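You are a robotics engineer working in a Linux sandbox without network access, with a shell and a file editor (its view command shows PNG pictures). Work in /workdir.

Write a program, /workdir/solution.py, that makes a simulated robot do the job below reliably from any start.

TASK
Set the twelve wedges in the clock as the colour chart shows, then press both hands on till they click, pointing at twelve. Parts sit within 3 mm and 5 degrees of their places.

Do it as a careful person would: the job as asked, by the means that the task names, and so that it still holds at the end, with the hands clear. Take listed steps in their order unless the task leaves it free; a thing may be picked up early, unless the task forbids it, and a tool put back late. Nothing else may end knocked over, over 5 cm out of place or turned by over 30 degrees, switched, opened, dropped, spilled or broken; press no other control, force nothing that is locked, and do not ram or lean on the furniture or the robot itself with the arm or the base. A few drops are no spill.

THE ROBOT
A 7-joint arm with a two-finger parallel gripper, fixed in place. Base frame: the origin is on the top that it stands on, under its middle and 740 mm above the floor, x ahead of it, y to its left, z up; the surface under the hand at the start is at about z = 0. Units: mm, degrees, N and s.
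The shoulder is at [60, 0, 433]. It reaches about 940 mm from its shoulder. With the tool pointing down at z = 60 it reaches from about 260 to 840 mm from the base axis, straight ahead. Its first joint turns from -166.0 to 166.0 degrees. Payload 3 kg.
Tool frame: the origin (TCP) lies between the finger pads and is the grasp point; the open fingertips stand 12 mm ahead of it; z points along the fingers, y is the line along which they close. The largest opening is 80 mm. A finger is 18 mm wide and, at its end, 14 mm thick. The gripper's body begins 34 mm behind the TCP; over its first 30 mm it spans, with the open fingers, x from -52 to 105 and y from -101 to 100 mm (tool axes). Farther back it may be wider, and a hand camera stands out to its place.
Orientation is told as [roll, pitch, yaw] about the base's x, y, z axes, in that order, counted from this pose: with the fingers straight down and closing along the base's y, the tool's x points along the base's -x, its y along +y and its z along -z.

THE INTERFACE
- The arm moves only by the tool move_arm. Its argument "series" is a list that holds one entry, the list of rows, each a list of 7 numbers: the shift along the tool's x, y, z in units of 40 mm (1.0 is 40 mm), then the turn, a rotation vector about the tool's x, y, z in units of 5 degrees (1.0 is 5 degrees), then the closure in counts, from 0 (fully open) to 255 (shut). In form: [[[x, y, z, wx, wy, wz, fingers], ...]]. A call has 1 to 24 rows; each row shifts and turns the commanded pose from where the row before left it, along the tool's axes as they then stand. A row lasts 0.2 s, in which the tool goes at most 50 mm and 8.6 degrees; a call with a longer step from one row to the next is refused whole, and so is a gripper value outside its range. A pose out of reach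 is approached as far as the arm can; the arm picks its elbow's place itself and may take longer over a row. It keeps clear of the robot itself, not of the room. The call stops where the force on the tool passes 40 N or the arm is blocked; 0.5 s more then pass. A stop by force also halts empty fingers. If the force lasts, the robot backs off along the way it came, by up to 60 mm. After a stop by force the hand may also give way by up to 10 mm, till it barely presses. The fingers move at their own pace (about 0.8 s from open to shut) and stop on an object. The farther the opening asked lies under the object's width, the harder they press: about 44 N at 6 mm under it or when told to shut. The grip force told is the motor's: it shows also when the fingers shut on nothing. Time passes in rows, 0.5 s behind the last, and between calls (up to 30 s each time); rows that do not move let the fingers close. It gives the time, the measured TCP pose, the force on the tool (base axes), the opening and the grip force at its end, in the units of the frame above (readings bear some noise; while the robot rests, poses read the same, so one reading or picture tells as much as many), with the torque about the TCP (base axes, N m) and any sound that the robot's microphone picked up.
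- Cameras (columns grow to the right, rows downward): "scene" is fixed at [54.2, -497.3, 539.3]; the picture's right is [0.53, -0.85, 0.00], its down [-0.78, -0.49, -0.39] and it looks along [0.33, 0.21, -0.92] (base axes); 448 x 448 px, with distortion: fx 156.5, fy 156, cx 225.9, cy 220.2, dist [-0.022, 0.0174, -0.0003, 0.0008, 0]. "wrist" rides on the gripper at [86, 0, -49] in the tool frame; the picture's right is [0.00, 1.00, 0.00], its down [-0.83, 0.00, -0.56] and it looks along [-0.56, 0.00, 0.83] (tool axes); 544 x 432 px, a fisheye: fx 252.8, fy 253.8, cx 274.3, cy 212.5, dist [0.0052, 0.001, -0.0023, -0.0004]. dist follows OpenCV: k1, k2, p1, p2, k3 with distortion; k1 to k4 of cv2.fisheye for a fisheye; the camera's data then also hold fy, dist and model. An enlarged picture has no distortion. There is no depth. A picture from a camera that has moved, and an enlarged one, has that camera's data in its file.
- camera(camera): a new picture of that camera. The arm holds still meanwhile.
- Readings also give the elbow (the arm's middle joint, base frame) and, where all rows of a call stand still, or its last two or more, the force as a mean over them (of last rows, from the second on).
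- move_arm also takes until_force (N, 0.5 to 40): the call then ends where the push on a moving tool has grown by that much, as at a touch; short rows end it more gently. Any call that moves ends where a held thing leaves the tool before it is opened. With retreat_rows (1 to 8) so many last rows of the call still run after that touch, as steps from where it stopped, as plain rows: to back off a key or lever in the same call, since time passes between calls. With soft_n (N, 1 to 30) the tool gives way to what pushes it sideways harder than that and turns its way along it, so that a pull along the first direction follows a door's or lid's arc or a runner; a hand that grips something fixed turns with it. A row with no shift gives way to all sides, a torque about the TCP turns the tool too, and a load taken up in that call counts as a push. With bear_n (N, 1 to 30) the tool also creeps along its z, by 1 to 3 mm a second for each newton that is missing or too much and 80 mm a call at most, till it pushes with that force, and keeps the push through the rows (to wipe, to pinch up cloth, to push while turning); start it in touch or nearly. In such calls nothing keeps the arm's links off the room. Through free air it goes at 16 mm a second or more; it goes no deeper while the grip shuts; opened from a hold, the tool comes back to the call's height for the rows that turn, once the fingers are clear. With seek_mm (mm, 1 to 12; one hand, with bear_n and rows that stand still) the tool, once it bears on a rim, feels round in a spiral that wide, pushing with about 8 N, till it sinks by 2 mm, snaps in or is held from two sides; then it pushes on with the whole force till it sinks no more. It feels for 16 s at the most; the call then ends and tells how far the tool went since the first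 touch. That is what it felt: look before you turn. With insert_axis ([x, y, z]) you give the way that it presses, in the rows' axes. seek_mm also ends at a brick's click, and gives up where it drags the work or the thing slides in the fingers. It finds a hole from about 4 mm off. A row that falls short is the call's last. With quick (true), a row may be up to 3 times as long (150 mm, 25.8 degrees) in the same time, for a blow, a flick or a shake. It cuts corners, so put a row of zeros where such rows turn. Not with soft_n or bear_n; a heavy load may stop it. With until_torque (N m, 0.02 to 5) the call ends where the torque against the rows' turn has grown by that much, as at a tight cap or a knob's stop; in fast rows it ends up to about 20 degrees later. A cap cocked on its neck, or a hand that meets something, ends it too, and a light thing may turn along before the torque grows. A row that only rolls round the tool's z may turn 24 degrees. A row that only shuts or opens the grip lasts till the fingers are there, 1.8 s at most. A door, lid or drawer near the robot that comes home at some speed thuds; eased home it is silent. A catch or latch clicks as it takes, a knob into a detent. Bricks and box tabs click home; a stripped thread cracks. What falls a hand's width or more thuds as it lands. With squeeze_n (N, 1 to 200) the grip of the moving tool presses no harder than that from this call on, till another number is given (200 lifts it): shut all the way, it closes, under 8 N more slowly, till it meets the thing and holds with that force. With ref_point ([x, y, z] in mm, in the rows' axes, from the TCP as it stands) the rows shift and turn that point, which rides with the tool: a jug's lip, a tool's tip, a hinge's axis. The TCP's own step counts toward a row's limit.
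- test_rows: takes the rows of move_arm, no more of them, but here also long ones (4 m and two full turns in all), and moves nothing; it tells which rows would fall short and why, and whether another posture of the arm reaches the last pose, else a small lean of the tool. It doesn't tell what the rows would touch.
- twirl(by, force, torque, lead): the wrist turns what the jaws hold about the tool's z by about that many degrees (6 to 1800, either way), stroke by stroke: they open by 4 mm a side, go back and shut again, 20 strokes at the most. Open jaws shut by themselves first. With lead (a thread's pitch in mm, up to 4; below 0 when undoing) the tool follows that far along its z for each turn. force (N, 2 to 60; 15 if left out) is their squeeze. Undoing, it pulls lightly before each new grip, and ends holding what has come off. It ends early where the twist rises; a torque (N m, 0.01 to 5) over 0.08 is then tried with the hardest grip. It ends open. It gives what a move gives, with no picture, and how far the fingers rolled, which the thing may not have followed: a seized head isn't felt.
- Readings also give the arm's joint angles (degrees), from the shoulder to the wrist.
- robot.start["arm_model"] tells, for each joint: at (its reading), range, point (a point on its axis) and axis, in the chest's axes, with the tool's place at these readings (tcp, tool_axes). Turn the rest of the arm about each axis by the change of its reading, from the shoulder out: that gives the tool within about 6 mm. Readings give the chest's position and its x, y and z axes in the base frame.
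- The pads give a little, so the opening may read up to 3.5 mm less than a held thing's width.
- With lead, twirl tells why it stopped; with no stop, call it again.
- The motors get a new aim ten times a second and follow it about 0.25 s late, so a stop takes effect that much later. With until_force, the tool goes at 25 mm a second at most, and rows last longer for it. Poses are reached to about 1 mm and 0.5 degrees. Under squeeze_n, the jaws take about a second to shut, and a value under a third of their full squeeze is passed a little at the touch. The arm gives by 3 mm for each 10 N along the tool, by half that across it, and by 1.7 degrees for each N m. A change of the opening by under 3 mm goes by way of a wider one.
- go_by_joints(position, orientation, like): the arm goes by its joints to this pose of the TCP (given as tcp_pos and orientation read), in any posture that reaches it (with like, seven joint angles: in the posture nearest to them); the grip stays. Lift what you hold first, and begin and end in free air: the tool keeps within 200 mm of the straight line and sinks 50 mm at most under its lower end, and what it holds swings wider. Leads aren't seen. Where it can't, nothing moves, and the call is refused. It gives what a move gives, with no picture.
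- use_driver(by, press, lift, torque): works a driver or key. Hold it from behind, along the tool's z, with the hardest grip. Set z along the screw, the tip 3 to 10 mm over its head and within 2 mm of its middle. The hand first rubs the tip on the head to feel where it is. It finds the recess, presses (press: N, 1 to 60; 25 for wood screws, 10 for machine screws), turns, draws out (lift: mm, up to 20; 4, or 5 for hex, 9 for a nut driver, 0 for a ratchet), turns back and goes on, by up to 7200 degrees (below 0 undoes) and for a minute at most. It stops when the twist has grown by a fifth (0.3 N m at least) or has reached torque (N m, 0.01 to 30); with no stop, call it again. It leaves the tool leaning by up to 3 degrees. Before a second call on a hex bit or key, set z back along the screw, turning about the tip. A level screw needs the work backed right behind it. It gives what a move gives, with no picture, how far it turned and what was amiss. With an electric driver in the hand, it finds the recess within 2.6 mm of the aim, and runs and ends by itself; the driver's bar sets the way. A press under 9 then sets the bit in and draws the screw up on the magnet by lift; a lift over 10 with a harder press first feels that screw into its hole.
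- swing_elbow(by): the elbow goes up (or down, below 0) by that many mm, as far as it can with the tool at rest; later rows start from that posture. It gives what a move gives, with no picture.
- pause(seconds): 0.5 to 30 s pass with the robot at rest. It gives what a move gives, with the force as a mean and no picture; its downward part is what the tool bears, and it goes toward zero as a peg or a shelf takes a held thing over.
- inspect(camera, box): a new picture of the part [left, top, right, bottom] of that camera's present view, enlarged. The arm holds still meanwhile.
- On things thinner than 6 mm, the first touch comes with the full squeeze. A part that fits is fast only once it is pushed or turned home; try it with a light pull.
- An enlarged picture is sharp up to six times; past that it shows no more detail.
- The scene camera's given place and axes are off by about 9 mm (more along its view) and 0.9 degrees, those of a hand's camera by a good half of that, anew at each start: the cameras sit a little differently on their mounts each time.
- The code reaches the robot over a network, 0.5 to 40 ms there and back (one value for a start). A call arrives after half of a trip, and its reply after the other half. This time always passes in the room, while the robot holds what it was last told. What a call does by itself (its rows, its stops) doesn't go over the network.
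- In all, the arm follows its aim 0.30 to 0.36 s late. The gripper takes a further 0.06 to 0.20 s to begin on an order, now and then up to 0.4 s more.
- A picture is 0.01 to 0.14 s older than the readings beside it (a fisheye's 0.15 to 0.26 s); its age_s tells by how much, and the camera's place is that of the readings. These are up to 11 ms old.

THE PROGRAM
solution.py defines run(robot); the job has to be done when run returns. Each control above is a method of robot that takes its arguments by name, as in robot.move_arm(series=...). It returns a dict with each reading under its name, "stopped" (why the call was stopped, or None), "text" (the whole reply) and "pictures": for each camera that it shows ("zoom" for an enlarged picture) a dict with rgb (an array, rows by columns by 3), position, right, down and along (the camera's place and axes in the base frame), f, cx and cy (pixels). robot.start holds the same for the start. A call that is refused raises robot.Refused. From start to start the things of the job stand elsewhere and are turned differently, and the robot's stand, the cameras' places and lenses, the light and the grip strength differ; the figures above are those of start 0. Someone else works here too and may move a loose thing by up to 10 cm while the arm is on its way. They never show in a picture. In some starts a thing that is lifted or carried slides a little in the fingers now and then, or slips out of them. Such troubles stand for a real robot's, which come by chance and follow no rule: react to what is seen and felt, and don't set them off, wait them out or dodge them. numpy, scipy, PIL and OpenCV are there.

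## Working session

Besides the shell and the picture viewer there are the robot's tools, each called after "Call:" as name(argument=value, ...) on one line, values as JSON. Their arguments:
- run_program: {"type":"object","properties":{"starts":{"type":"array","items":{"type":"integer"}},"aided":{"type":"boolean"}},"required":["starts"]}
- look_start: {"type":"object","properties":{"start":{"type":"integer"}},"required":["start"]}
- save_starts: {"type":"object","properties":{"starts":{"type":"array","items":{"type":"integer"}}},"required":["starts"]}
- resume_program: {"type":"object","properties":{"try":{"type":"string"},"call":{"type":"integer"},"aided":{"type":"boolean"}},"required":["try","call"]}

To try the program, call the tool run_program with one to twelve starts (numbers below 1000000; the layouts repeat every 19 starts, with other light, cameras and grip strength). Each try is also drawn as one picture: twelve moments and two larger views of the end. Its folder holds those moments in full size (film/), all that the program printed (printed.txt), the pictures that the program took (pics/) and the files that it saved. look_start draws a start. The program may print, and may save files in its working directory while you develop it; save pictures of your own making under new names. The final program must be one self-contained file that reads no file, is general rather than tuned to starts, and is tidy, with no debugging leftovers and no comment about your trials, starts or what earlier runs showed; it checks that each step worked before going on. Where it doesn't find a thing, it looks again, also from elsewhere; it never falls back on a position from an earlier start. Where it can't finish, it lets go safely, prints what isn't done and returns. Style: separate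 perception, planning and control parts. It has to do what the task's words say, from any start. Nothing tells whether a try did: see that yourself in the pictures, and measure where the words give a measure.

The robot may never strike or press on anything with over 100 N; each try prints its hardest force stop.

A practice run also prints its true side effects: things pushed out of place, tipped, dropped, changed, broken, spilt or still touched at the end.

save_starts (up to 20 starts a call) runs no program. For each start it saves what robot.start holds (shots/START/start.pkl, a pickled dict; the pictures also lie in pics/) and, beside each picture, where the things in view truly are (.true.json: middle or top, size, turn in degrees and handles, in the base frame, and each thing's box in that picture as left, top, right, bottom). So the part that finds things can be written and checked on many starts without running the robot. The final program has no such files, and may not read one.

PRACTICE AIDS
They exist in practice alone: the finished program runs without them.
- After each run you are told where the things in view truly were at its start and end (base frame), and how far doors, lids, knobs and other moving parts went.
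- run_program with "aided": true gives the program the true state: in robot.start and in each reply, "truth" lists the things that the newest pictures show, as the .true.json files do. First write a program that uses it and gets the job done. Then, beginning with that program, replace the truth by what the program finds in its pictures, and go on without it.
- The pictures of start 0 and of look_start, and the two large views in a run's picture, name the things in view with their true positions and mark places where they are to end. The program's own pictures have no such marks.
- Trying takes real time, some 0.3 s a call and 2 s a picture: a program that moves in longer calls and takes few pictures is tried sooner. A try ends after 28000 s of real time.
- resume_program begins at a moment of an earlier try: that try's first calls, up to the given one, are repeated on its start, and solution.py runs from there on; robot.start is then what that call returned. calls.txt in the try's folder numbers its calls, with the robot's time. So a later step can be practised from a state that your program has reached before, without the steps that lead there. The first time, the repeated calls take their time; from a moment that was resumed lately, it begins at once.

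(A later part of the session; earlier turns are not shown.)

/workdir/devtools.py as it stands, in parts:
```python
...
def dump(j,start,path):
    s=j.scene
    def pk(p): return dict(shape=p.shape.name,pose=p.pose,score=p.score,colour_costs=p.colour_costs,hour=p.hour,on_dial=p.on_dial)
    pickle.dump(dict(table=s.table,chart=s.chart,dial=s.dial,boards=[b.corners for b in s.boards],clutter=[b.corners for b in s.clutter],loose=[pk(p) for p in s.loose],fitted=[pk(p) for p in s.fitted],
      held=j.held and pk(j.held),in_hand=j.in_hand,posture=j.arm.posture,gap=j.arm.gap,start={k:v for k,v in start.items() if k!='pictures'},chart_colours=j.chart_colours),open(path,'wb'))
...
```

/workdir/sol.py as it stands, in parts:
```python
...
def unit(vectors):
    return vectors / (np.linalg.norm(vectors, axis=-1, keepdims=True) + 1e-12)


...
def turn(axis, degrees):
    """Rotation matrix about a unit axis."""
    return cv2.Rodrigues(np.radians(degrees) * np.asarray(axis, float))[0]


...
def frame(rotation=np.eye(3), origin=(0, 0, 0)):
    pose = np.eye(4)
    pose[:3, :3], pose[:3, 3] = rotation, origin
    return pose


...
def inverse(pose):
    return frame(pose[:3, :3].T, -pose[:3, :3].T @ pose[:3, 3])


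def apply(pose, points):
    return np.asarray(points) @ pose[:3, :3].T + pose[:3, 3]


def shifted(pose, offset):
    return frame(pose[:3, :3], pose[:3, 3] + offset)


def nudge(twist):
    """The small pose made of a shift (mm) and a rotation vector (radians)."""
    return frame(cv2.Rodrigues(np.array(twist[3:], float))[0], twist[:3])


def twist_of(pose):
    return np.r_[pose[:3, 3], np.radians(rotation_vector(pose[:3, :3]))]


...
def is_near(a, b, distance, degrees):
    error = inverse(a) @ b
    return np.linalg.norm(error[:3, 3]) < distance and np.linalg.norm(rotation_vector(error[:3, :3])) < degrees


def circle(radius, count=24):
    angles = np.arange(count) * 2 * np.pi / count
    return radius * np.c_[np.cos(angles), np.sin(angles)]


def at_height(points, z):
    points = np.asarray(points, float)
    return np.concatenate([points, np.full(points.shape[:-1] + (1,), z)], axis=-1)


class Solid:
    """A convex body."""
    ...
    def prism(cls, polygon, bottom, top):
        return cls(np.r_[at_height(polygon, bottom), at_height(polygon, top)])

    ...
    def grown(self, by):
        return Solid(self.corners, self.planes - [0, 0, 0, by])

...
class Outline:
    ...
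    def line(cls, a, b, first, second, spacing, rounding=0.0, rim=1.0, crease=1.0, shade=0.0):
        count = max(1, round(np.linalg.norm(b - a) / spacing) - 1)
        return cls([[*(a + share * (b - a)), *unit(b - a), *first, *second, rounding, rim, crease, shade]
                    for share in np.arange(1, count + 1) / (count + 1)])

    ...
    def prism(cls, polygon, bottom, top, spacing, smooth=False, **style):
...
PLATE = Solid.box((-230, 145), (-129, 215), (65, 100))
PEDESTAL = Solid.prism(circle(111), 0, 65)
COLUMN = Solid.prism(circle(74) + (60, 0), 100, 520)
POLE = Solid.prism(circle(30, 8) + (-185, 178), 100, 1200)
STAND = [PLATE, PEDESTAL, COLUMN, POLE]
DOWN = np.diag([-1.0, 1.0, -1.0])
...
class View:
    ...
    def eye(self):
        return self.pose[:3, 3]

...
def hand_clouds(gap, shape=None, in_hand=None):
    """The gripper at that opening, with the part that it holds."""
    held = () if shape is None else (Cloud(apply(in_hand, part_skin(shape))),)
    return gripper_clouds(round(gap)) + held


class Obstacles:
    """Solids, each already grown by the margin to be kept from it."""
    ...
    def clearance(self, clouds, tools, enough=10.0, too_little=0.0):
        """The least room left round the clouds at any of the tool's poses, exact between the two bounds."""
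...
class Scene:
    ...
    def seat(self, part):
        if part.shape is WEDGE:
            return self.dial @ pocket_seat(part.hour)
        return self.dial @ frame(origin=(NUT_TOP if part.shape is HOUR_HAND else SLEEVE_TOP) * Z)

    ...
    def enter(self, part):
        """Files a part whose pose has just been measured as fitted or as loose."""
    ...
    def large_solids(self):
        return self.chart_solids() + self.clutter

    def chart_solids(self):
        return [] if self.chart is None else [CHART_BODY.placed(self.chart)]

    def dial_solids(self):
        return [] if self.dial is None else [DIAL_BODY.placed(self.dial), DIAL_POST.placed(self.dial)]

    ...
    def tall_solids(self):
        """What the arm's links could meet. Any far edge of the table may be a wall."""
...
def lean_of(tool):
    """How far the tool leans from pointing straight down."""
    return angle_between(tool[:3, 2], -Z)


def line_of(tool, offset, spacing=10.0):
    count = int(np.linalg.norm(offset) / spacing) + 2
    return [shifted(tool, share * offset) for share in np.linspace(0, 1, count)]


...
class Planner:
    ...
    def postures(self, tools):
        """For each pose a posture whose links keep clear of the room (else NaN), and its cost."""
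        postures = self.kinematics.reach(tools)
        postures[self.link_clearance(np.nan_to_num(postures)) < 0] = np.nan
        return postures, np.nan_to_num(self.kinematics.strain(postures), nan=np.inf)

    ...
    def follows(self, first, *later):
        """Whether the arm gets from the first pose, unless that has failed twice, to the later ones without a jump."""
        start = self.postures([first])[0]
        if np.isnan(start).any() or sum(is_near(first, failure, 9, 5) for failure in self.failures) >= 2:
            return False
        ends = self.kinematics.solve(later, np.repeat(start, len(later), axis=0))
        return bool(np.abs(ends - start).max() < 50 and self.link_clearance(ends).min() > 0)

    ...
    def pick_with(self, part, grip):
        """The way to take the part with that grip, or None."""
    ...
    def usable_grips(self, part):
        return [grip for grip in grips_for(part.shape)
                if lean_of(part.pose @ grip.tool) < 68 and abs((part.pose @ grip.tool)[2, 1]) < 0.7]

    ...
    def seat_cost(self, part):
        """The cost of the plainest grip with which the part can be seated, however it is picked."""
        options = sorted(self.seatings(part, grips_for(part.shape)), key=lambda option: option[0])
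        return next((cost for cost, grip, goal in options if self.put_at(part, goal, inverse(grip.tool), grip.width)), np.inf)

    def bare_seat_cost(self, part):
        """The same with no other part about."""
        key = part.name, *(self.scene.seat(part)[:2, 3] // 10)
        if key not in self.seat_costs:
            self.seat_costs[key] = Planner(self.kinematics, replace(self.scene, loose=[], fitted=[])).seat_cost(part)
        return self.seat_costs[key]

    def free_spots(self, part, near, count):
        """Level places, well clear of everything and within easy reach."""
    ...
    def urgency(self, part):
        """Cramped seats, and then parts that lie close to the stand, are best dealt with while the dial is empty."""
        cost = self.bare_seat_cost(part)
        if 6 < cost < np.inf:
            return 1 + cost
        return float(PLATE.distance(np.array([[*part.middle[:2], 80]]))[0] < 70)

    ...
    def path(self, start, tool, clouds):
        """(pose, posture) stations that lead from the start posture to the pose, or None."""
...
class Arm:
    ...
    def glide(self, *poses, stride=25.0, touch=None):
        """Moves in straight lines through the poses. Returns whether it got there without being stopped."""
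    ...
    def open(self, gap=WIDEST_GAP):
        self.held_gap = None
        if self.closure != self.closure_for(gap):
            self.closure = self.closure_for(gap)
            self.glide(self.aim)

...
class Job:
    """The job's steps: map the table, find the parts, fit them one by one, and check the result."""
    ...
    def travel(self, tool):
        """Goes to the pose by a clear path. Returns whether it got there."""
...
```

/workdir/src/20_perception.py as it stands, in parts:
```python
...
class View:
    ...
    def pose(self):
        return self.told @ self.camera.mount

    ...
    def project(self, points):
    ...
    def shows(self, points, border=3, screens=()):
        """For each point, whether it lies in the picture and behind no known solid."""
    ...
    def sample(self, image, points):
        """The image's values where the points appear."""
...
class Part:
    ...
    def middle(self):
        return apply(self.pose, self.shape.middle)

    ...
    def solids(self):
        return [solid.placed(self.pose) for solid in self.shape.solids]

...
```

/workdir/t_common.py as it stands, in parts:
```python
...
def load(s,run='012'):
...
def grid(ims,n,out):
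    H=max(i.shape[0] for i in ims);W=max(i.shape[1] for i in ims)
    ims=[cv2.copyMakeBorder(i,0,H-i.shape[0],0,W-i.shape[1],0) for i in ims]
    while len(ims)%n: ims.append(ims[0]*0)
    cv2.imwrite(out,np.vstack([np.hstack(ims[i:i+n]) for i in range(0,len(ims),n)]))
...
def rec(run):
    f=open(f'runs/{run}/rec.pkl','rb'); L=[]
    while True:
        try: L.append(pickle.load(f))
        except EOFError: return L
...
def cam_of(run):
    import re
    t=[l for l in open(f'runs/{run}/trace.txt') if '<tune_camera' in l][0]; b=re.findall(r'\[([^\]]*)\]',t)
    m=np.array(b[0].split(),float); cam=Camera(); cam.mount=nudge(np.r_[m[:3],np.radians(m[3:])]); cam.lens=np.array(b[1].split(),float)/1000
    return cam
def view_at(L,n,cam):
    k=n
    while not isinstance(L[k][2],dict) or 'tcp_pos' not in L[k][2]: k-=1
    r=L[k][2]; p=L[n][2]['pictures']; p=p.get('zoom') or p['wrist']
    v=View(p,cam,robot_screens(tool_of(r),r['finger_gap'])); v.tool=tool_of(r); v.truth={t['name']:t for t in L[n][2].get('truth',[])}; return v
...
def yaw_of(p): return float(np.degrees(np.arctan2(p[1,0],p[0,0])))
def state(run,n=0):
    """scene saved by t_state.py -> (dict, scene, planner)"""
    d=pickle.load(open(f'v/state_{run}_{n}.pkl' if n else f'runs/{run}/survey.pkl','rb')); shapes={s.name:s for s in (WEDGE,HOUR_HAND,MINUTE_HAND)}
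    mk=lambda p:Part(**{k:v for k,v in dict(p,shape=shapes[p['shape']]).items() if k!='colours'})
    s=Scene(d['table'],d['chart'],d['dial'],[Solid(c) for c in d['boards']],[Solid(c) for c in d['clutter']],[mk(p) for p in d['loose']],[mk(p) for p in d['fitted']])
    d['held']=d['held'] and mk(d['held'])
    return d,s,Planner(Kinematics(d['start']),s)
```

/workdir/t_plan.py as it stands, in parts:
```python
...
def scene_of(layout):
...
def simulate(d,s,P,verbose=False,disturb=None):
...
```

```bash
cd /workdir && cat > t_why.py <<'EOF'
from t_plan import *
def plot(s,path,extra=()):
    im=np.full((900,700,3),255,np.uint8); k=0.55
    def poly(c,col,t=1): cv2.polylines(im,[cv2.convexHull(np.c_[350-k*c[:,1]*1.0,650-k*c[:,0]].astype(np.int32))],True,col,t)
    poly(at_height(s.table,0),(0,128,0))
    for b in s.boards: poly(b.corners,(0,160,200))
    for b in s.large_solids()+STAND+s.dial_solids(): poly(b.corners,(0,0,0))
    for p in s.loose+s.fitted:
        for b in p.solids: poly(b.corners,(0,0,255) if p in s.loose else (255,0,0))
    cv2.imwrite(path,im)
if __name__=='__main__':
  for l in sys.argv[1:]:
    f=f'v/stuck{l}.pkl'; d,s,P=scene_of(int(l)); d0,s0,P0=scene_of(int(l))
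    ok,log,t=simulate(d,s,P); names=log[-1][6:].split(',')
    pickle.dump([(p.name,p.pose,p in s.fitted) for p in s.loose+s.fitted],open(f,'wb'))
    for p in s.loose:
        if p.name in names:
            print(l,p.name,p.middle.round(),'z',p.pose[:3,2].round(2),'x',p.pose[:3,0].round(2),'low %.1f'%apply(p.pose,p.shape.corners)[:,2].min(),'seat',s.seat(p)[:3,3].round(),'seat_cost',P.seat_cost(p),'bare',P.bare_seat_cost(p),'urg',P.urgency(p))
            G=P.usable_grips(p); print('   usable',len(G),'pickable',sum(P.pick_with(p,g) is not None for g in G),'spots',P.free_spots(p,p.middle,2))
EOF
export OMP_NUM_THREADS=1 OPENBLAS_NUM_THREADS=1; (python t_why.py 5 7 8 > v/p0.txt 2>&1 & python t_why.py 12 14 > v/p1.txt 2>&1; wait); cat v/p0.txt v/p1.txt
```

```text
5 wedge 7 [185.   8.  11.] z [-0. -0.  1.] x [ 0.03 -1.   -0.  ] low -0.0 seat [235. 232.  31.] seat_cost 0.00011638610279054239 bare 0.00011638610279054239 urg 1.0
   usable 608 pickable 0 spots [array([480.,   0.,   0.]), array([ 420., -240.,    0.])]
7 minute hand [ 497. -377.    6.] z [0. 0. 1.] x [ 0.23  0.97 -0.  ] low -0.0 seat [376.  42.  41.] seat_cost 6.49918610209035e-05 bare 6.49918610209035e-05 urg 0.0
   usable 522 pickable 0 spots [array([ 440., -300.,    0.]), array([ 320., -400.,    0.])]
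8 hour hand [449. 400.   9.] z [0.5  0.02 0.87] x [-0.45 -0.85  0.28] low -0.2 seat [315. 184.  29.] seat_cost 0.00041626584955341533 bare 0.00041626584955341533 urg 0.0
   usable 368 pickable 0 spots [array([340., 420.,   8.]), array([140., 400.,   0.])]
12 minute hand [ 368. -127.    9.] z [-0.13 -0.04  0.99] x [0.78 0.61 0.13] low 1.7 seat [280. 181.  41.] seat_cost 0.00014505229820471958 bare 0.00014505229820471958 urg 0.0
   usable 486 pickable 0 spots [array([ 380., -120.,    8.]), array([ 480., -240.,    0.])]
14 wedge 7 [166. -19.  15.] z [-1.   -0.06  0.02] x [ 0.07 -0.98  0.2 ] low 1.1 seat [219. 232.  31.] seat_cost 0.0005945230456003048 bare 0.0005945230456003048 urg 1.0
   usable 288 pickable 0 spots [array([400., -40.,   8.]), array([ 120., -340.,    0.])]
```

```bash
cd /workdir && cat > t_why2.py <<'EOF'
from t_plan import *
def stuck(l):
    d,s,P=scene_of(l); st={n:(pose,f) for n,pose,f in pickle.load(open(f'v/stuck{l}.pkl','rb'))}
    for p in list(s.loose): p.pose=st[p.name][0]; s.enter(p)
    return d,s,P
def named(s,p):
    N=[('pole',POLE.grown(60)),('plate',PLATE.grown(3)),('ped',PEDESTAL.grown(3)),('col',COLUMN.grown(32)),('table',Solid([], np.array([[0, 0, 1, -1.5]])))]
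    N+=[('chart',x.grown(12)) for x in s.chart_solids()]+[('wall',x) for x in s.tall_solids()[3:]]+[('clutter',x) for x in s.clutter]+[('board',x.grown(1)) for x in s.boards]+[('dial',x.grown(1)) for x in s.dial_solids()]
    return N+[(o.name,x.grown(1)) for o in s.loose+s.fitted if o is not p for x in o.solids]
def why(s,P,p,top=6):
    N=named(s,p); out=[]
    for g in P.usable_grips(p):
        tool=p.pose@g.tool; cl=hand_clouds(g.width+6); way=line_of(tool,-55*tool[:3,2])
        c=sorted((round(Obstacles([x]).clearance(cl,way,5,-30),1),n) for n,x in N+[('self',x) for x in p.solids])
        out.append((c[0][0],[x for x in c if x[0]<0],round(g.width),round(lean_of(tool)),round(g.cost),bool(np.isfinite(P.postures([tool])[1][0])),bool(np.isfinite(P.postures([way[-1]])[1][0]))))
    for o in sorted(out,key=lambda o:-o[0]+100*(not o[5]))[:top]: print('   ',str(o).replace('np.float64',''))
if __name__=='__main__':
  for l,name in ((5,'wedge 7'),(7,'minute hand'),(8,'hour hand'),(12,'minute hand'),(14,'wedge 7')):
    d,s,P=stuck(l); p=[p for p in s.loose if p.name==name][0]; print(l,name); why(s,P,p)
EOF
python t_why2.py; python - <<'EOF'
import pickle
for run,n in (('020_start26','minute hand'),('020_start27','hour hand'),('021_start31','minute hand'),('020_start24','green wedge')): print(pickle.load(open(f'/workdir/v/truth_{run}.pkl','rb'))[n])
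EOF
```

```text
5 wedge 7
    ((-1.0), [((-1.0), 'board')], 44, 30, 9, True, True)
    ((-2.8), [((-2.8), 'board')], 44, 30, 6, True, True)
    ((-4.5), [((-4.5), 'board')], 44, 30, 3, True, True)
    ((-6.2), [((-6.2), 'board')], 44, 30, 0, True, True)
    ((-6.4), [((-6.4), 'wedge 4'), ((-3.5), 'board'), ((-1.2), 'wedge 5')], 44, 52, 9, True, True)
    ((-6.6), [((-6.6), 'col')], 44, 22, 9, True, False)
7 minute hand
    ((-10.7), [((-10.7), 'table'), ((-10.7), 'wall'), ((-5.4), 'wall')], 18, 60, 12, True, True)
    ((-12.4), [((-12.4), 'wall'), ((-7.1), 'wall'), ((-4.4), 'table')], 18, 53, 6, True, True)
    ((-14.0), [((-14.0), 'wall'), ((-8.7), 'wall'), ((-6.1), 'table')], 18, 53, 2, True, True)
    ((-14.0), [((-14.0), 'wall'), ((-8.7), 'wall'), ((-1.1), 'table')], 18, 53, 12, True, True)
    ((-16.2), [((-16.2), 'wall'), ((-10.8), 'wall'), ((-2.2), 'table')], 18, 45, 6, True, True)
    ((-17.6), [((-17.6), 'wall'), ((-12.2), 'wall'), ((-4.2), 'table')], 18, 45, 2, True, True)
8 hour hand
    ((-14.8), [((-14.8), 'table'), ((-11.9), 'chart'), ((-10.3), 'dial'), ((-3.4), 'wedge 10'), ((-1.0), 'wedge 9')], 18, 41, 12, True, True)
    ((-15.2), [((-15.2), 'chart'), ((-3.2), 'dial'), ((-3.0), 'table'), ((-2.9), 'wedge 10')], 18, 34, 12, True, True)
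    ((-18.8), [((-18.8), 'chart'), ((-2.2), 'table')], 18, 28, 12, True, True)
    ((-25.8), [((-25.8), 'chart'), ((-1.9), 'table')], 18, 20, 6, True, True)
    ((-25.8), [((-25.8), 'chart'), ((-3.7), 'table')], 18, 32, 18, True, True)
    ((-25.8), [((-25.8), 'chart'), ((-3.7), 'table')], 18, 32, 18, True, True)
12 minute hand
    ((-1.0), [((-1.0), 'board')], 18, 1, 6, True, True)
    ((-1.4), [((-1.4), 'board')], 18, 1, 7, True, True)
    ((-1.9), [((-1.9), 'board')], 18, 3, 4, True, True)
    ((-2.1), [((-2.1), 'board')], 18, 7, 6, True, True)
    ((-2.1), [((-2.1), 'board')], 18, 7, 6, True, True)
    ((-2.2), [((-2.2), 'board')], 18, 8, 6, True, True)
14 wedge 7
    ((-11.9), [((-11.9), 'board'), ((-11.4), 'table'), ((-6.5), 'col'), ((-3.3), 'wedge 4'), ((-0.1), 'dial')], 44, 40, 6, True, True)
    ((-12.0), [((-12.0), 'board'), ((-9.8), 'table'), ((-5.2), 'col'), ((-2.7), 'wedge 4')], 44, 40, 9, True, True)
    ((-12.9), [((-12.9), 'table'), ((-11.8), 'board'), ((-7.7), 'col'), ((-2.7), 'wedge 4'), ((-1.5), 'dial')], 44, 40, 3, True, True)
    ((-14.5), [((-14.5), 'table'), ((-12.0), 'board'), ((-9.0), 'col'), ((-3.3), 'wedge 4'), ((-1.2), 'dial')], 44, 40, 0, True, True)
    ((-15.3), [((-15.3), 'dial'), ((-13.6), 'wedge 4'), ((-12.8), 'wedge 3'), ((-11.9), 'board'), ((-6.4), 'table'), ((-2.2), 'col')], 44, 62, 9, True, True)
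    ((-15.5), [((-15.5), 'dial'), ((-13.6), 'wedge 4'), ((-12.8), 'wedge 3'), ((-11.6), 'board'), ((-9.2), 'table'), ((-7.5), 'col')], 44, 62, 0, True, True)
{'name': 'minute hand', 'centre': [501.0, -357.0, 7.0], 'size': [18.0, 58.0, 14.0], 'yaw': -13.0, 'tilt': 0, 'foot_top_z': [0.0, 15.0]}
{'name': 'hour hand', 'centre': [443.0, 389.0, 13.0], 'size': [18.0, 45.0, 12.0], 'yaw': 145.0, 'tilt': 30, 'foot_top_z': [-2.0, 28.0]}
{'name': 'minute hand', 'centre': [383.0, -115.0, 15.0], 'size': [18.0, 58.0, 14.0], 'yaw': -52.0, 'tilt': 0, 'foot_top_z': [8.0, 23.0]}
{'name': 'green wedge', 'centre': [185.0, 8.0, 11.0], 'size': [36.0, 44.0, 22.0], 'yaw': -178.0, 'tilt': 0, 'foot_top_z': [0.0, 22.0]}
```

```bash
cd /workdir && cat > t_y.py <<'EOF'
from t_why import *
from t_why2 import stuck
ims=[]
for l in (7,8,5):
    d,s,P=stuck(l); plot(s,'v/a.png'); ims.append(cv2.imread('v/a.png')[150:800].copy()); print(l,s.table.round().tolist(),s.chart[:3,3].round(),yaw_of(s.chart))
grid(ims,3,'v/a.png')
ims=[]
for run in ('020_start26','020_start27'):
    L=rec(run); cam=cam_of(run); d,s,P=state(run)
    p=[p for p in s.loose if p.name==('minute hand' if '26' in run else 'hour hand')][0]
    vs=[view_at(L,n,cam) for n in range(1,len(L)) if L[n][0] in('inspect','camera')]
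    vs=[v for v in vs if v.shows(p.middle[None]).all()]
    o=min((v for v in vs if v.fisheye is not None),key=lambda v:np.linalg.norm(v.project(p.middle)-(272,216)))
    for v in [o]+[v for v in vs if v.fisheye is None][:2]:
        im=np.ascontiguousarray(v.rgb[...,::-1].astype(np.uint8))
        e=np.concatenate([np.linspace(a,b,40) for a,b in zip(s.table,np.roll(s.table,1,0))])
        for u in v.project(at_height(e,0)): cv2.circle(im,tuple(np.clip(u,-9,999).round().astype(int)),1,(0,0,255),-1)
        ims.append(im)
grid(ims,3,'v/b.png')
EOF
python t_y.py
```

```text
7 [[1149.0, 356.0], [1005.0, 530.0], [714.0, 824.0], [690.0, 833.0], [-435.0, -298.0], [123.0, -847.0], [744.0, -235.0], [1149.0, 188.0]] [800. -16.   0.] -140.44411491158638
8 [[681.0, 983.0], [-102.0, 983.0], [-96.0, -619.0], [687.0, -613.0]] [597. 465.   0.] -89.32683499227298
5 [[672.0, 986.0], [-105.0, 980.0], [-96.0, -619.0], [687.0, -610.0], [687.0, 974.0]] [593. 443.   0.] -88.61673331106779
```

View /workdir/v/a.png

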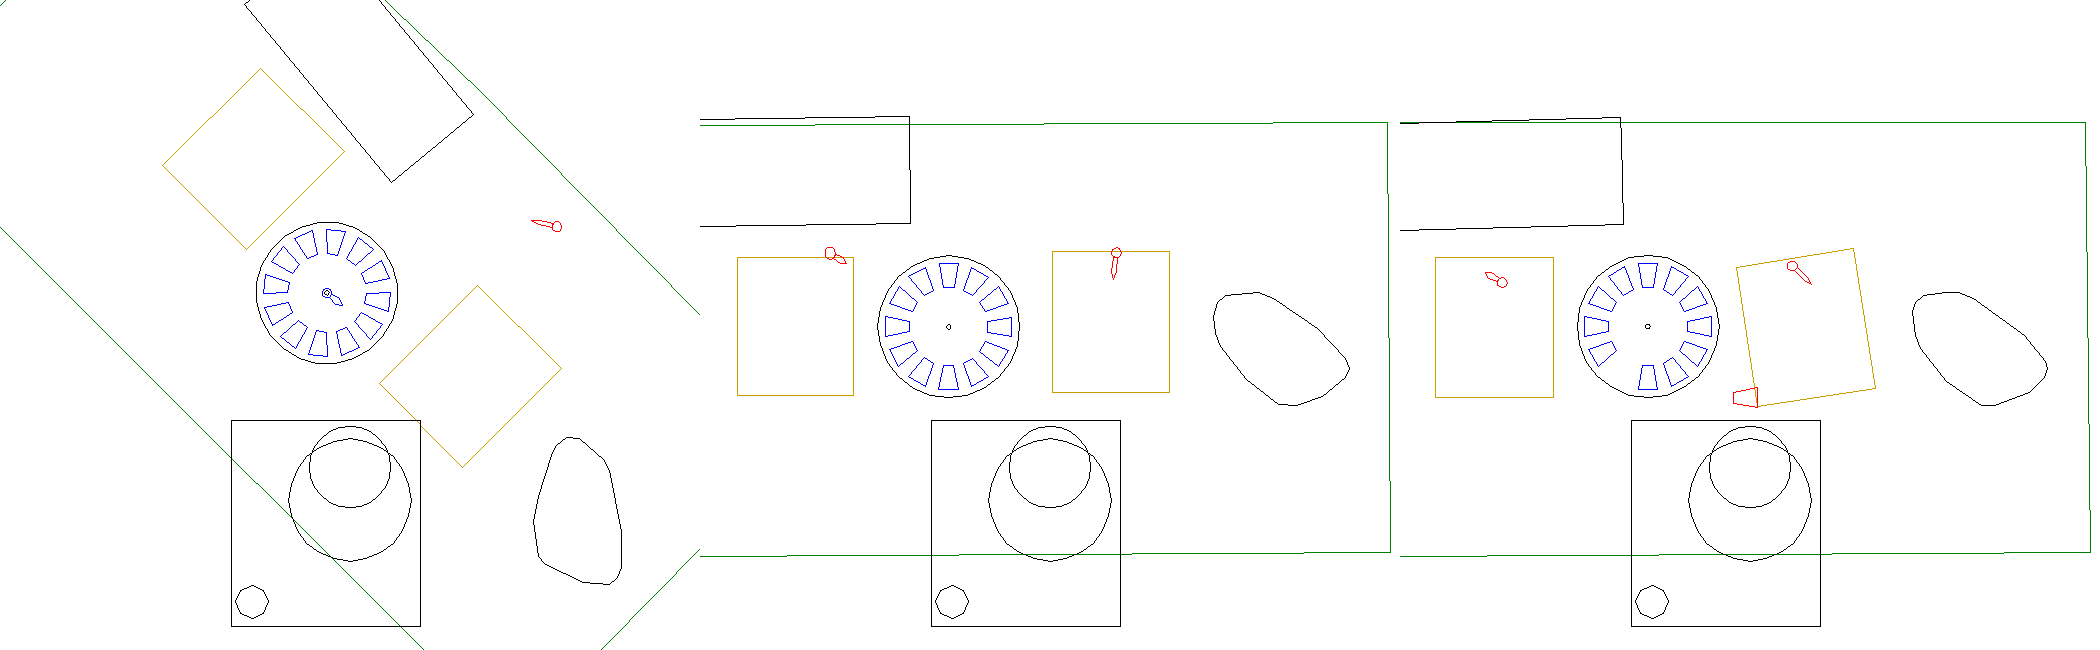

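View /workdir/v/b.png

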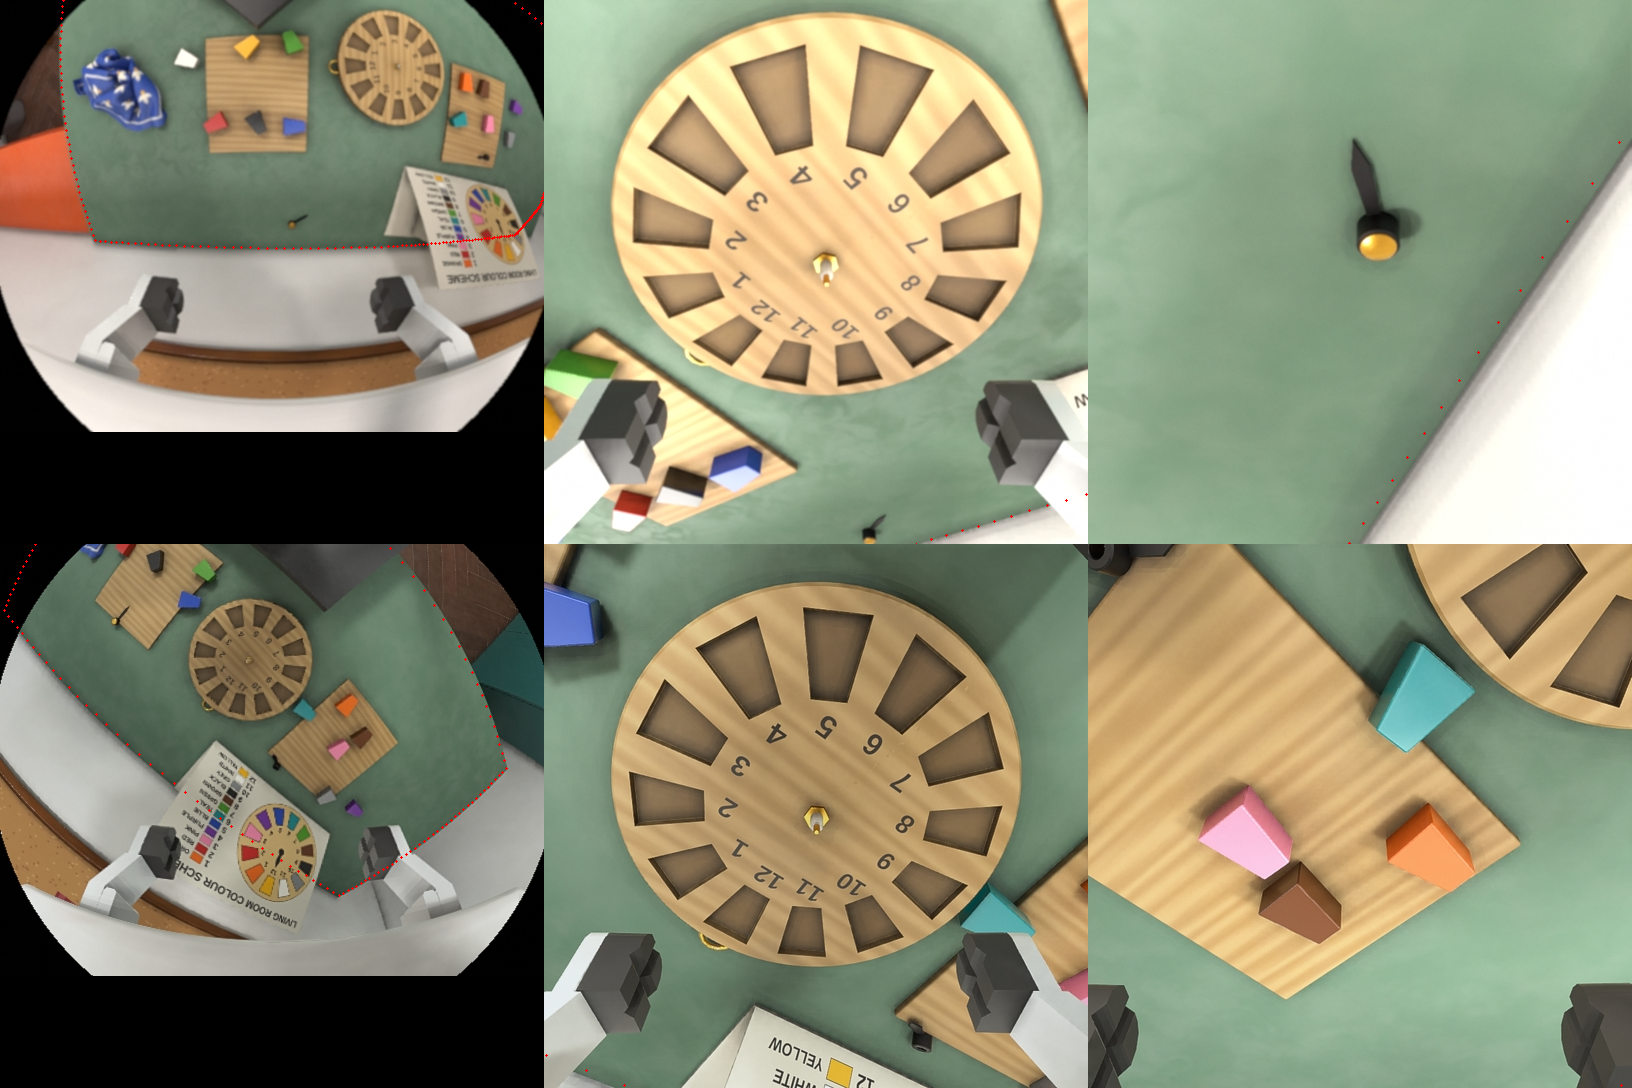

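```bash
cd /workdir && cat > t_why3.py <<'EOF'
from t_why2 import *
from scipy.optimize import minimize
def explore(s,P,p,lim,nstart=8):
    N=named(s,p); O=Obstacles([x for _,x in N]); me=Obstacles(p.solids)
    def tool_of_(g,v):
        piv=frame(origin=apply(inverse(g.tool),p.shape.middle))
        return p.pose@g.tool@piv@nudge(np.r_[v[0],0,v[1],np.radians(v[2:])])@inverse(piv)
    def room(g,v):
        tool=tool_of_(g,v); cl=hand_clouds(g.width+9); way=line_of(tool,-55*tool[:3,2],28)
        return min(O.clearance(cl,way,5,-30),me.clearance(cl,way,5,-30)+1, Obstacles(p.solids[1:]).clearance(hand_clouds(g.width)[1:],way[:1],5,-30)-1 if len(p.solids)>1 else 5)
    G=P.usable_grips(p); ok=np.isfinite(P.postures([p.pose@g.tool for g in G])[1])
    G=sorted((g for g,o in zip(G,ok) if o),key=lambda g:-room(g,np.zeros(5))); st=[]
    for g in G:
        if all(not is_near(g.tool,o.tool,99,14) for o in st): st.append(g)
        if len(st)==nstart: break
    res=[]
    for g in st:
        r=minimize(lambda u:-room(g,lim*np.sin(u))+0.3*np.sum(np.sin(u)**2),np.zeros(5),method='Nelder-Mead',options=dict(initial_simplex=np.r_[[np.zeros(5)],np.eye(5)*0.7],maxfev=120))
        v=lim*np.sin(r.x); tool=tool_of_(g,v); cl=hand_clouds(g.width+9); way=line_of(tool,-55*tool[:3,2])
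        c=sorted((round(float(Obstacles([x]).clearance(cl,way,5,-30)),1),n) for n,x in N+[('self',x) for x in p.solids])
        res.append((round(float(room(g,v)),1),round(g.width),round(g.cost),round(lean_of(tool)),'cam',tool[:3,0].round(1),v.round(1),c[:3],P.follows(way[-1],tool)))
    for r in sorted(res,key=lambda r:-r[0])[:3]: print('   ',*r)
if __name__=='__main__':
  for l,name in ((5,'wedge 7'),(8,'hour hand'),(14,'wedge 7')):
    for kind in ('end','alone'):
        d,s,P=stuck(l); p=[p for p in s.loose if p.name==name][0]
        if kind=='alone': s.loose=[p]; s.fitted=[]
        for lim in ([5,2,.01,8,.01],[5,2,15,8,12]):
            t=time.time(); print(l,name,kind,lim); explore(s,P,p,np.array(lim,float))
EOF
OMP_NUM_THREADS=1 python t_why3.py
```

```text
5 wedge 7 end [5, 2, 0.01, 8, 0.01]
    3.3 44 9 29 cam [ 0.9  0.  -0.5] [ 1.  -2.  -0.   1.5  0. ] [(3.3, 'board'), (3.3, 'col'), (4.6, 'self')] True
    -2.4 44 3 23 cam [ 0.9  0.  -0.4] [ 5.  -1.2 -0.  -8.   0. ] [(-2.4, 'col'), (-0.7, 'board'), (4.1, 'wedge 5')] False
    -2.8 44 9 51 cam [-0.6 -0.   0.8] [ 4.9 -2.  -0.  -1.  -0. ] [(-2.8, 'col'), (-2.8, 'wedge 4'), (-0.6, 'wedge 5')] True
5 wedge 7 end [5, 2, 15, 8, 12]
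    2.1 44 9 28 cam [ 0.9  0.1 -0.5] [ 0.5  0.4 -4.3  1.7 -4.5] [(2.1, 'board'), (2.1, 'col'), (2.3, 'self')] True
    -0.6 44 9 53 cam [-0.6 -0.1  0.8] [ 4.2 -1.  -1.3  0.2 -3.1] [(-0.6, 'board'), (-0.6, 'col'), (-0.6, 'wedge 4')] True
    -1.4 44 3 26 cam [ 0.9  0.  -0.4] [  5.   -0.6 -12.1  -8.   -2.1] [(-1.4, 'col'), (-1.4, 'table'), (-0.9, 'wedge 5')] True
5 wedge 7 alone [5, 2, 0.01, 8, 0.01]
    3.3 44 9 29 cam [ 0.9  0.  -0.5] [ 1.  -2.  -0.   1.5  0. ] [(3.3, 'board'), (3.3, 'col'), (4.6, 'self')] True
    0.7 44 9 53 cam [-0.6 -0.   0.8] [ 4.9 -2.   0.   0.7 -0. ] [(0.7, 'board'), (0.7, 'col'), (4.2, 'dial')] True
    -2.4 44 3 23 cam [ 0.9  0.  -0.4] [ 5.  -1.2 -0.  -8.   0. ] [(-2.4, 'col'), (-0.7, 'board'), (4.6, 'self')] False
5 wedge 7 alone [5, 2, 15, 8, 12]
    3.6 44 9 29 cam [ 0.9 -0.  -0.5] [ 3.  -0.8 -6.9  2.3  2. ] [(2.6, 'self'), (3.6, 'board'), (3.7, 'col')] True
    2.1 44 9 54 cam [-0.6 -0.1  0.8] [ 4.5 -1.   6.4  1.7 -3.7] [(2.0, 'self'), (2.1, 'board'), (2.1, 'dial')] True
    -1.4 44 3 26 cam [ 0.9  0.  -0.4] [  5.   -0.6 -12.1  -8.   -2.1] [(-1.4, 'col'), (-1.4, 'table'), (-0.3, 'dial')] True
8 hour hand end [5, 2, 0.01, 8, 0.01]
    -10.3 18 12 38 cam [-0.8 -0.4 -0.5] [ 4.9 -2.   0.   3.1  0. ] [(-10.4, 'dial'), (-10.3, 'chart'), (-10.3, 'table')] True
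    -10.8 18 12 35 cam [-0.8 -0.4 -0.5] [ 5. -2.  0. -8.  0.] [(-10.8, 'chart'), (-7.0, 'dial'), (-3.3, 'table')] True
    -17.3 18 6 24 cam [-0.8 -0.6 -0.2] [ 5. -2.  0. -8. -0.] [(-17.3, 'chart'), (-2.2, 'table'), (1.8, 'dial')] True
8 hour hand end [5, 2, 15, 8, 12]
    4.0 18 12 29 cam [-0.8 -0.4 -0.4] [-4.5 -1.7 12.8  6.9  4.8] [(4.0, 'table'), (4.1, 'board'), (4.1, 'self')] True
    4.0 18 12 23 cam [-0.8 -0.4 -0.3] [-4.3 -1.5 11.9 -1.9  6.5] [(3.8, 'self'), (4.0, 'board'), (4.0, 'chart')] True
    3.1 18 6 6 cam [-0.9 -0.4 -0.1] [-5.  -2.  14.8  0.1 12. ] [(3.1, 'board'), (3.1, 'chart'), (3.4, 'self')] True
8 hour hand alone [5, 2, 0.01, 8, 0.01]
    -10.3 18 12 38 cam [-0.8 -0.4 -0.5] [ 4.9 -2.   0.   3.1  0. ] [(-10.4, 'dial'), (-10.3, 'chart'), (-10.3, 'table')] True
    -10.8 18 12 35 cam [-0.8 -0.4 -0.5] [ 5. -2.  0. -8.  0.] [(-10.8, 'chart'), (-7.0, 'dial'), (-3.3, 'table')] True
    -17.3 18 6 24 cam [-0.8 -0.6 -0.2] [ 5. -2.  0. -8. -0.] [(-17.3, 'chart'), (-2.2, 'table'), (1.8, 'dial')] True
8 hour hand alone [5, 2, 15, 8, 12]
    4.0 18 12 29 cam [-0.8 -0.4 -0.4] [-4.5 -1.7 12.8  6.9  4.8] [(4.0, 'table'), (4.1, 'board'), (4.1, 'self')] True
    4.0 18 12 23 cam [-0.8 -0.4 -0.3] [-4.3 -1.5 11.9 -1.9  6.5] [(3.8, 'self'), (4.0, 'board'), (4.0, 'chart')] True
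    3.1 18 6 6 cam [-0.9 -0.4 -0.1] [-5.  -2.  14.8  0.1 12. ] [(3.1, 'board'), (3.1, 'chart'), (3.4, 'self')] True
14 wedge 7 end [5, 2, 0.01, 8, 0.01]
    -11.5 44 6 37 cam [ 0.8 -0.1 -0.6] [0.4 0.  0.  2.7 0. ] [(-11.5, 'board'), (-9.9, 'col'), (-6.1, 'table')] True
    -12.6 44 9 58 cam [-0.6  0.1  0.8] [ 1.9  0.   0.  -3.9  0. ] [(-13.2, 'wedge 4'), (-11.5, 'col'), (-11.3, 'dial')] True
    -12.9 44 0 33 cam [ 0.9 -0.  -0.5] [ 5. -2.  0. -8. -0.] [(-12.9, 'col'), (-8.0, 'board'), (-0.8, 'wedge 4')] True
14 wedge 7 end [5, 2, 15, 8, 12]
    -4.6 44 9 59 cam [-0.5  0.1  0.9] [  4.7  -0.6 -14.2  -0.7  -4.9] [(-4.6, 'board'), (-4.5, 'col'), (-2.9, 'wedge 4')] True
    -6.9 44 6 34 cam [ 0.8 -0.1 -0.6] [ 2.6 -1.6 14.6  3.7  2.2] [(-6.9, 'board'), (-6.9, 'col'), (0.6, 'table')] True
    -8.4 44 9 54 cam [-0.6 -0.1  0.8] [ -5.  -2. -15.   8. -12.] [(-8.4, 'col'), (-5.4, 'board'), (1.6, 'self')] True
14 wedge 7 alone [5, 2, 0.01, 8, 0.01]
    -8.9 44 9 59 cam [-0.5  0.1  0.8] [ 5.  -2.   0.  -2.8 -0. ] [(-8.9, 'dial'), (-8.8, 'col'), (-4.8, 'board')] True
    -11.5 44 6 37 cam [ 0.8 -0.1 -0.6] [0.4 0.  0.  2.7 0. ] [(-11.5, 'board'), (-9.9, 'col'), (-6.1, 'table')] True
    -12.2 44 9 55 cam [-0.6  0.1  0.8] [-5. -2.  0.  8. -0.] [(-12.2, 'col'), (-11.8, 'dial'), (-6.4, 'board')] True
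14 wedge 7 alone [5, 2, 15, 8, 12]
    -5.0 44 9 59 cam [-0.5  0.1  0.9] [  5.    0.5 -15.   -0.5  -4.5] [(-5.0, 'board'), (-5.0, 'col'), (1.8, 'self')] True
    -6.9 44 6 34 cam [ 0.8 -0.1 -0.6] [ 2.6 -1.6 14.6  3.7  2.2] [(-6.9, 'board'), (-6.9, 'col'), (0.6, 'table')] True
    -8.4 44 9 54 cam [-0.6 -0.1  0.8] [ -5.  -2. -15.   8. -12.] [(-8.4, 'col'), (-5.4, 'board'), (1.6, 'self')] True
```

```bash
cd /workdir && cat > t_y.py <<'EOF'
from t_survey import *
# wall orthophoto: project the overviews on the wall plane behind the chart
ims=[]
for run in ['020_start19','020_start22','020_start23','020_start26','020_start27','021_start30','021_start32','021_start36']:
    L=rec(run); cam=cam_of(run); d,s,P=state(run)
    vs=[view_at(L,n,cam) for n in range(1,len(L)) if L[n][0]=='camera'][:5]
    E=Solid.prism(s.table,-1,1).planes; e=E[(E[:,:3]@s.chart[:3,1]).argmax()]; n=e[:3]; o=-e[3]*n; t=np.cross(n,Z)
    u,z=np.meshgrid(np.arange(-800,800,2.5),np.arange(500,-1,-2.5)); pts=o+u[...,None]*t+z[...,None]*Z
    tot=0;w=1e-6
    for v in vs:
        val=v.sample(np.dstack([v.open_pixels,v.rgb]).astype(np.float32),pts); k=(val[...,:1]>.99)*(np.maximum(unit(pts-v.eye)@v.pose[:3,2],0)**8)[...,None]; tot=tot+k*val[...,1:]; w=w+k
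    im=np.ascontiguousarray((tot/w)[...,::-1].astype(np.uint8))
    for zz in (100,200,300,400): cv2.line(im,(0,int((500-zz)/2.5)),(12,int((500-zz)/2.5)),(0,0,255),1)
    ims.append(im)
grid(ims,2,'v/a.png')
EOF
python t_y.py
```

```text
(no output)
```

View /workdir/v/a.png

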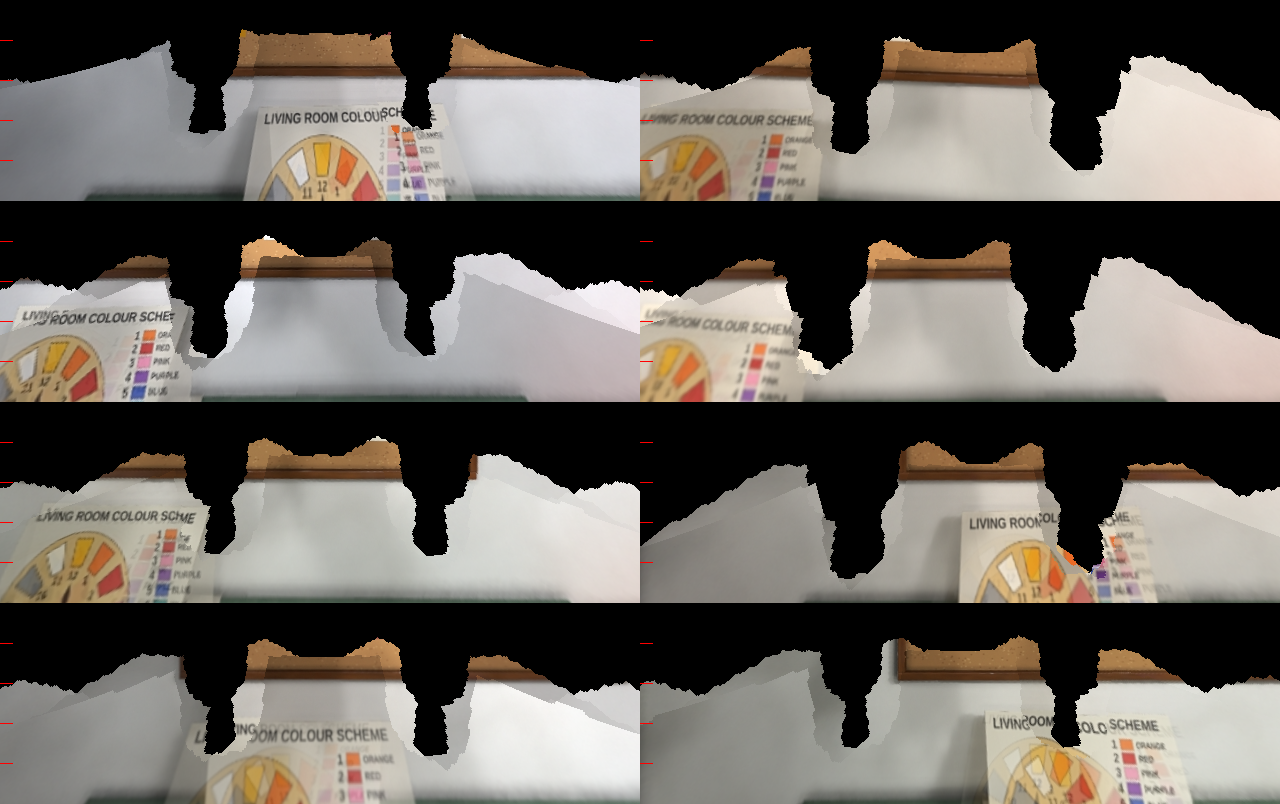

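```bash
cd /workdir && cat > solution.py <<'EOF'
import sys; sys.path.insert(0,'/workdir')
from sol import *
import pickle
def run(robot):
    job=Job(robot); arm=job.arm; K=job.planner.kinematics; out=[]
    arm.glide(shifted(arm.tool,40*Z))
    for cam,leans in ((1,(0,15,22,30,38,46)),(-1,(30,38,46,54,62))):
        for lean in leans:
            R=turn(Y,lean)@turn(Z,180 if cam>0 else 0)@DOWN
            t=frame(R,(330,0,220))
            if not job.travel(t): print('no',cam,lean); continue
            for y in (0,-60):
              for az in (0,-20) if y else (0,):
                R2=turn(Z,az)@R
                poses=[frame(R2,(270,y,120)),frame(R2,(250,y,22))]+[frame(R2,(245-5*i,y,22)) for i in range(22)]
                rows=[];last=arm.aim
                for p in poses:
                    tw=twist_of(inverse(last)@p); last=p; rows.append([*(tw[:3]/40).tolist(),*(np.degrees(tw[3:])/5).tolist(),70])
                r=robot.test_rows(series=[rows]); out.append((cam,lean,y,az,poses,r['text']))
    pickle.dump(out,open('probe.pkl','wb'))
EOF
echo
```

```text
(no output)
```

Call:
run_program(starts=[19], aided=true)

```text
start 19: the program ran to its end; ended at 31 s after 47 calls; force stops 0; side effects: none; picture: runs/022_start19/film.png
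truly, at the start (base frame, mm): clock dial middle [310.0, -214.0, 25.0], turned -96.0 degrees; yellow wedge middle [179.0, -529.0, 16.0], turned -5.0 degrees; orange wedge middle [266.0, -15.0, 19.0], turned 151.0 degrees; red wedge middle [328.0, -636.0, 11.0], turned 90.0 degrees; pink wedge middle [317.0, 77.0, 19.0], turned -86.0 degrees; purple wedge middle [234.0, 191.0, 15.0], turned 173.0 degrees; blue wedge middle [310.0, -427.0, 19.0], turned -92.0 degrees; teal wedge middle [368.0, 3.0, 19.0], turned 126.0 degrees; green wedge middle [145.0, -429.0, 11.0], turned 147.0 degrees; brown wedge middle [246.0, 96.0, 19.0], turned 128.0 degrees; black wedge middle [299.0, -502.0, 19.0], turned -32.0 degrees; grey wedge middle [308.0, 144.0, 19.0], turned -80.0 degrees; white wedge middle [100.0, -612.0, 11.0], turned -99.0 degrees; hour hand middle [371.0, 123.0, 14.0], turned 125.0 degrees; minute hand middle [373.0, -559.0, 15.0], turned -151.0 degrees; wedge board middle [315.0, -495.0, 4.0], turned -90.0 degrees
truly, at the end (base frame, mm): clock dial middle [310.0, -214.0, 25.0], turned -96.0 degrees; yellow wedge middle [179.0, -529.0, 16.0], turned -5.0 degrees; orange wedge middle [266.0, -15.0, 19.0], turned 151.0 degrees; red wedge middle [328.0, -636.0, 11.0], turned 90.0 degrees; pink wedge middle [317.0, 77.0, 19.0], turned -86.0 degrees; purple wedge middle [234.0, 191.0, 15.0], turned 173.0 degrees; blue wedge middle [310.0, -427.0, 19.0], turned -92.0 degrees; teal wedge middle [368.0, 3.0, 19.0], turned 126.0 degrees; green wedge middle [145.0, -429.0, 11.0], turned 147.0 degrees; brown wedge middle [246.0, 96.0, 19.0], turned 128.0 degrees; black wedge middle [299.0, -502.0, 19.0], turned -32.0 degrees; grey wedge middle [308.0, 144.0,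 19.0], turned -80.0 degrees; white wedge middle [100.0, -612.0, 11.0], turned -99.0 degrees; hour hand middle [371.0, 123.0, 14.0], turned 125.0 degrees; minute hand middle [373.0, -559.0, 15.0], turned -151.0 degrees; wedge board middle [322.0, 77.0, 4.0], turned -83.0 degrees
no 1 0
```

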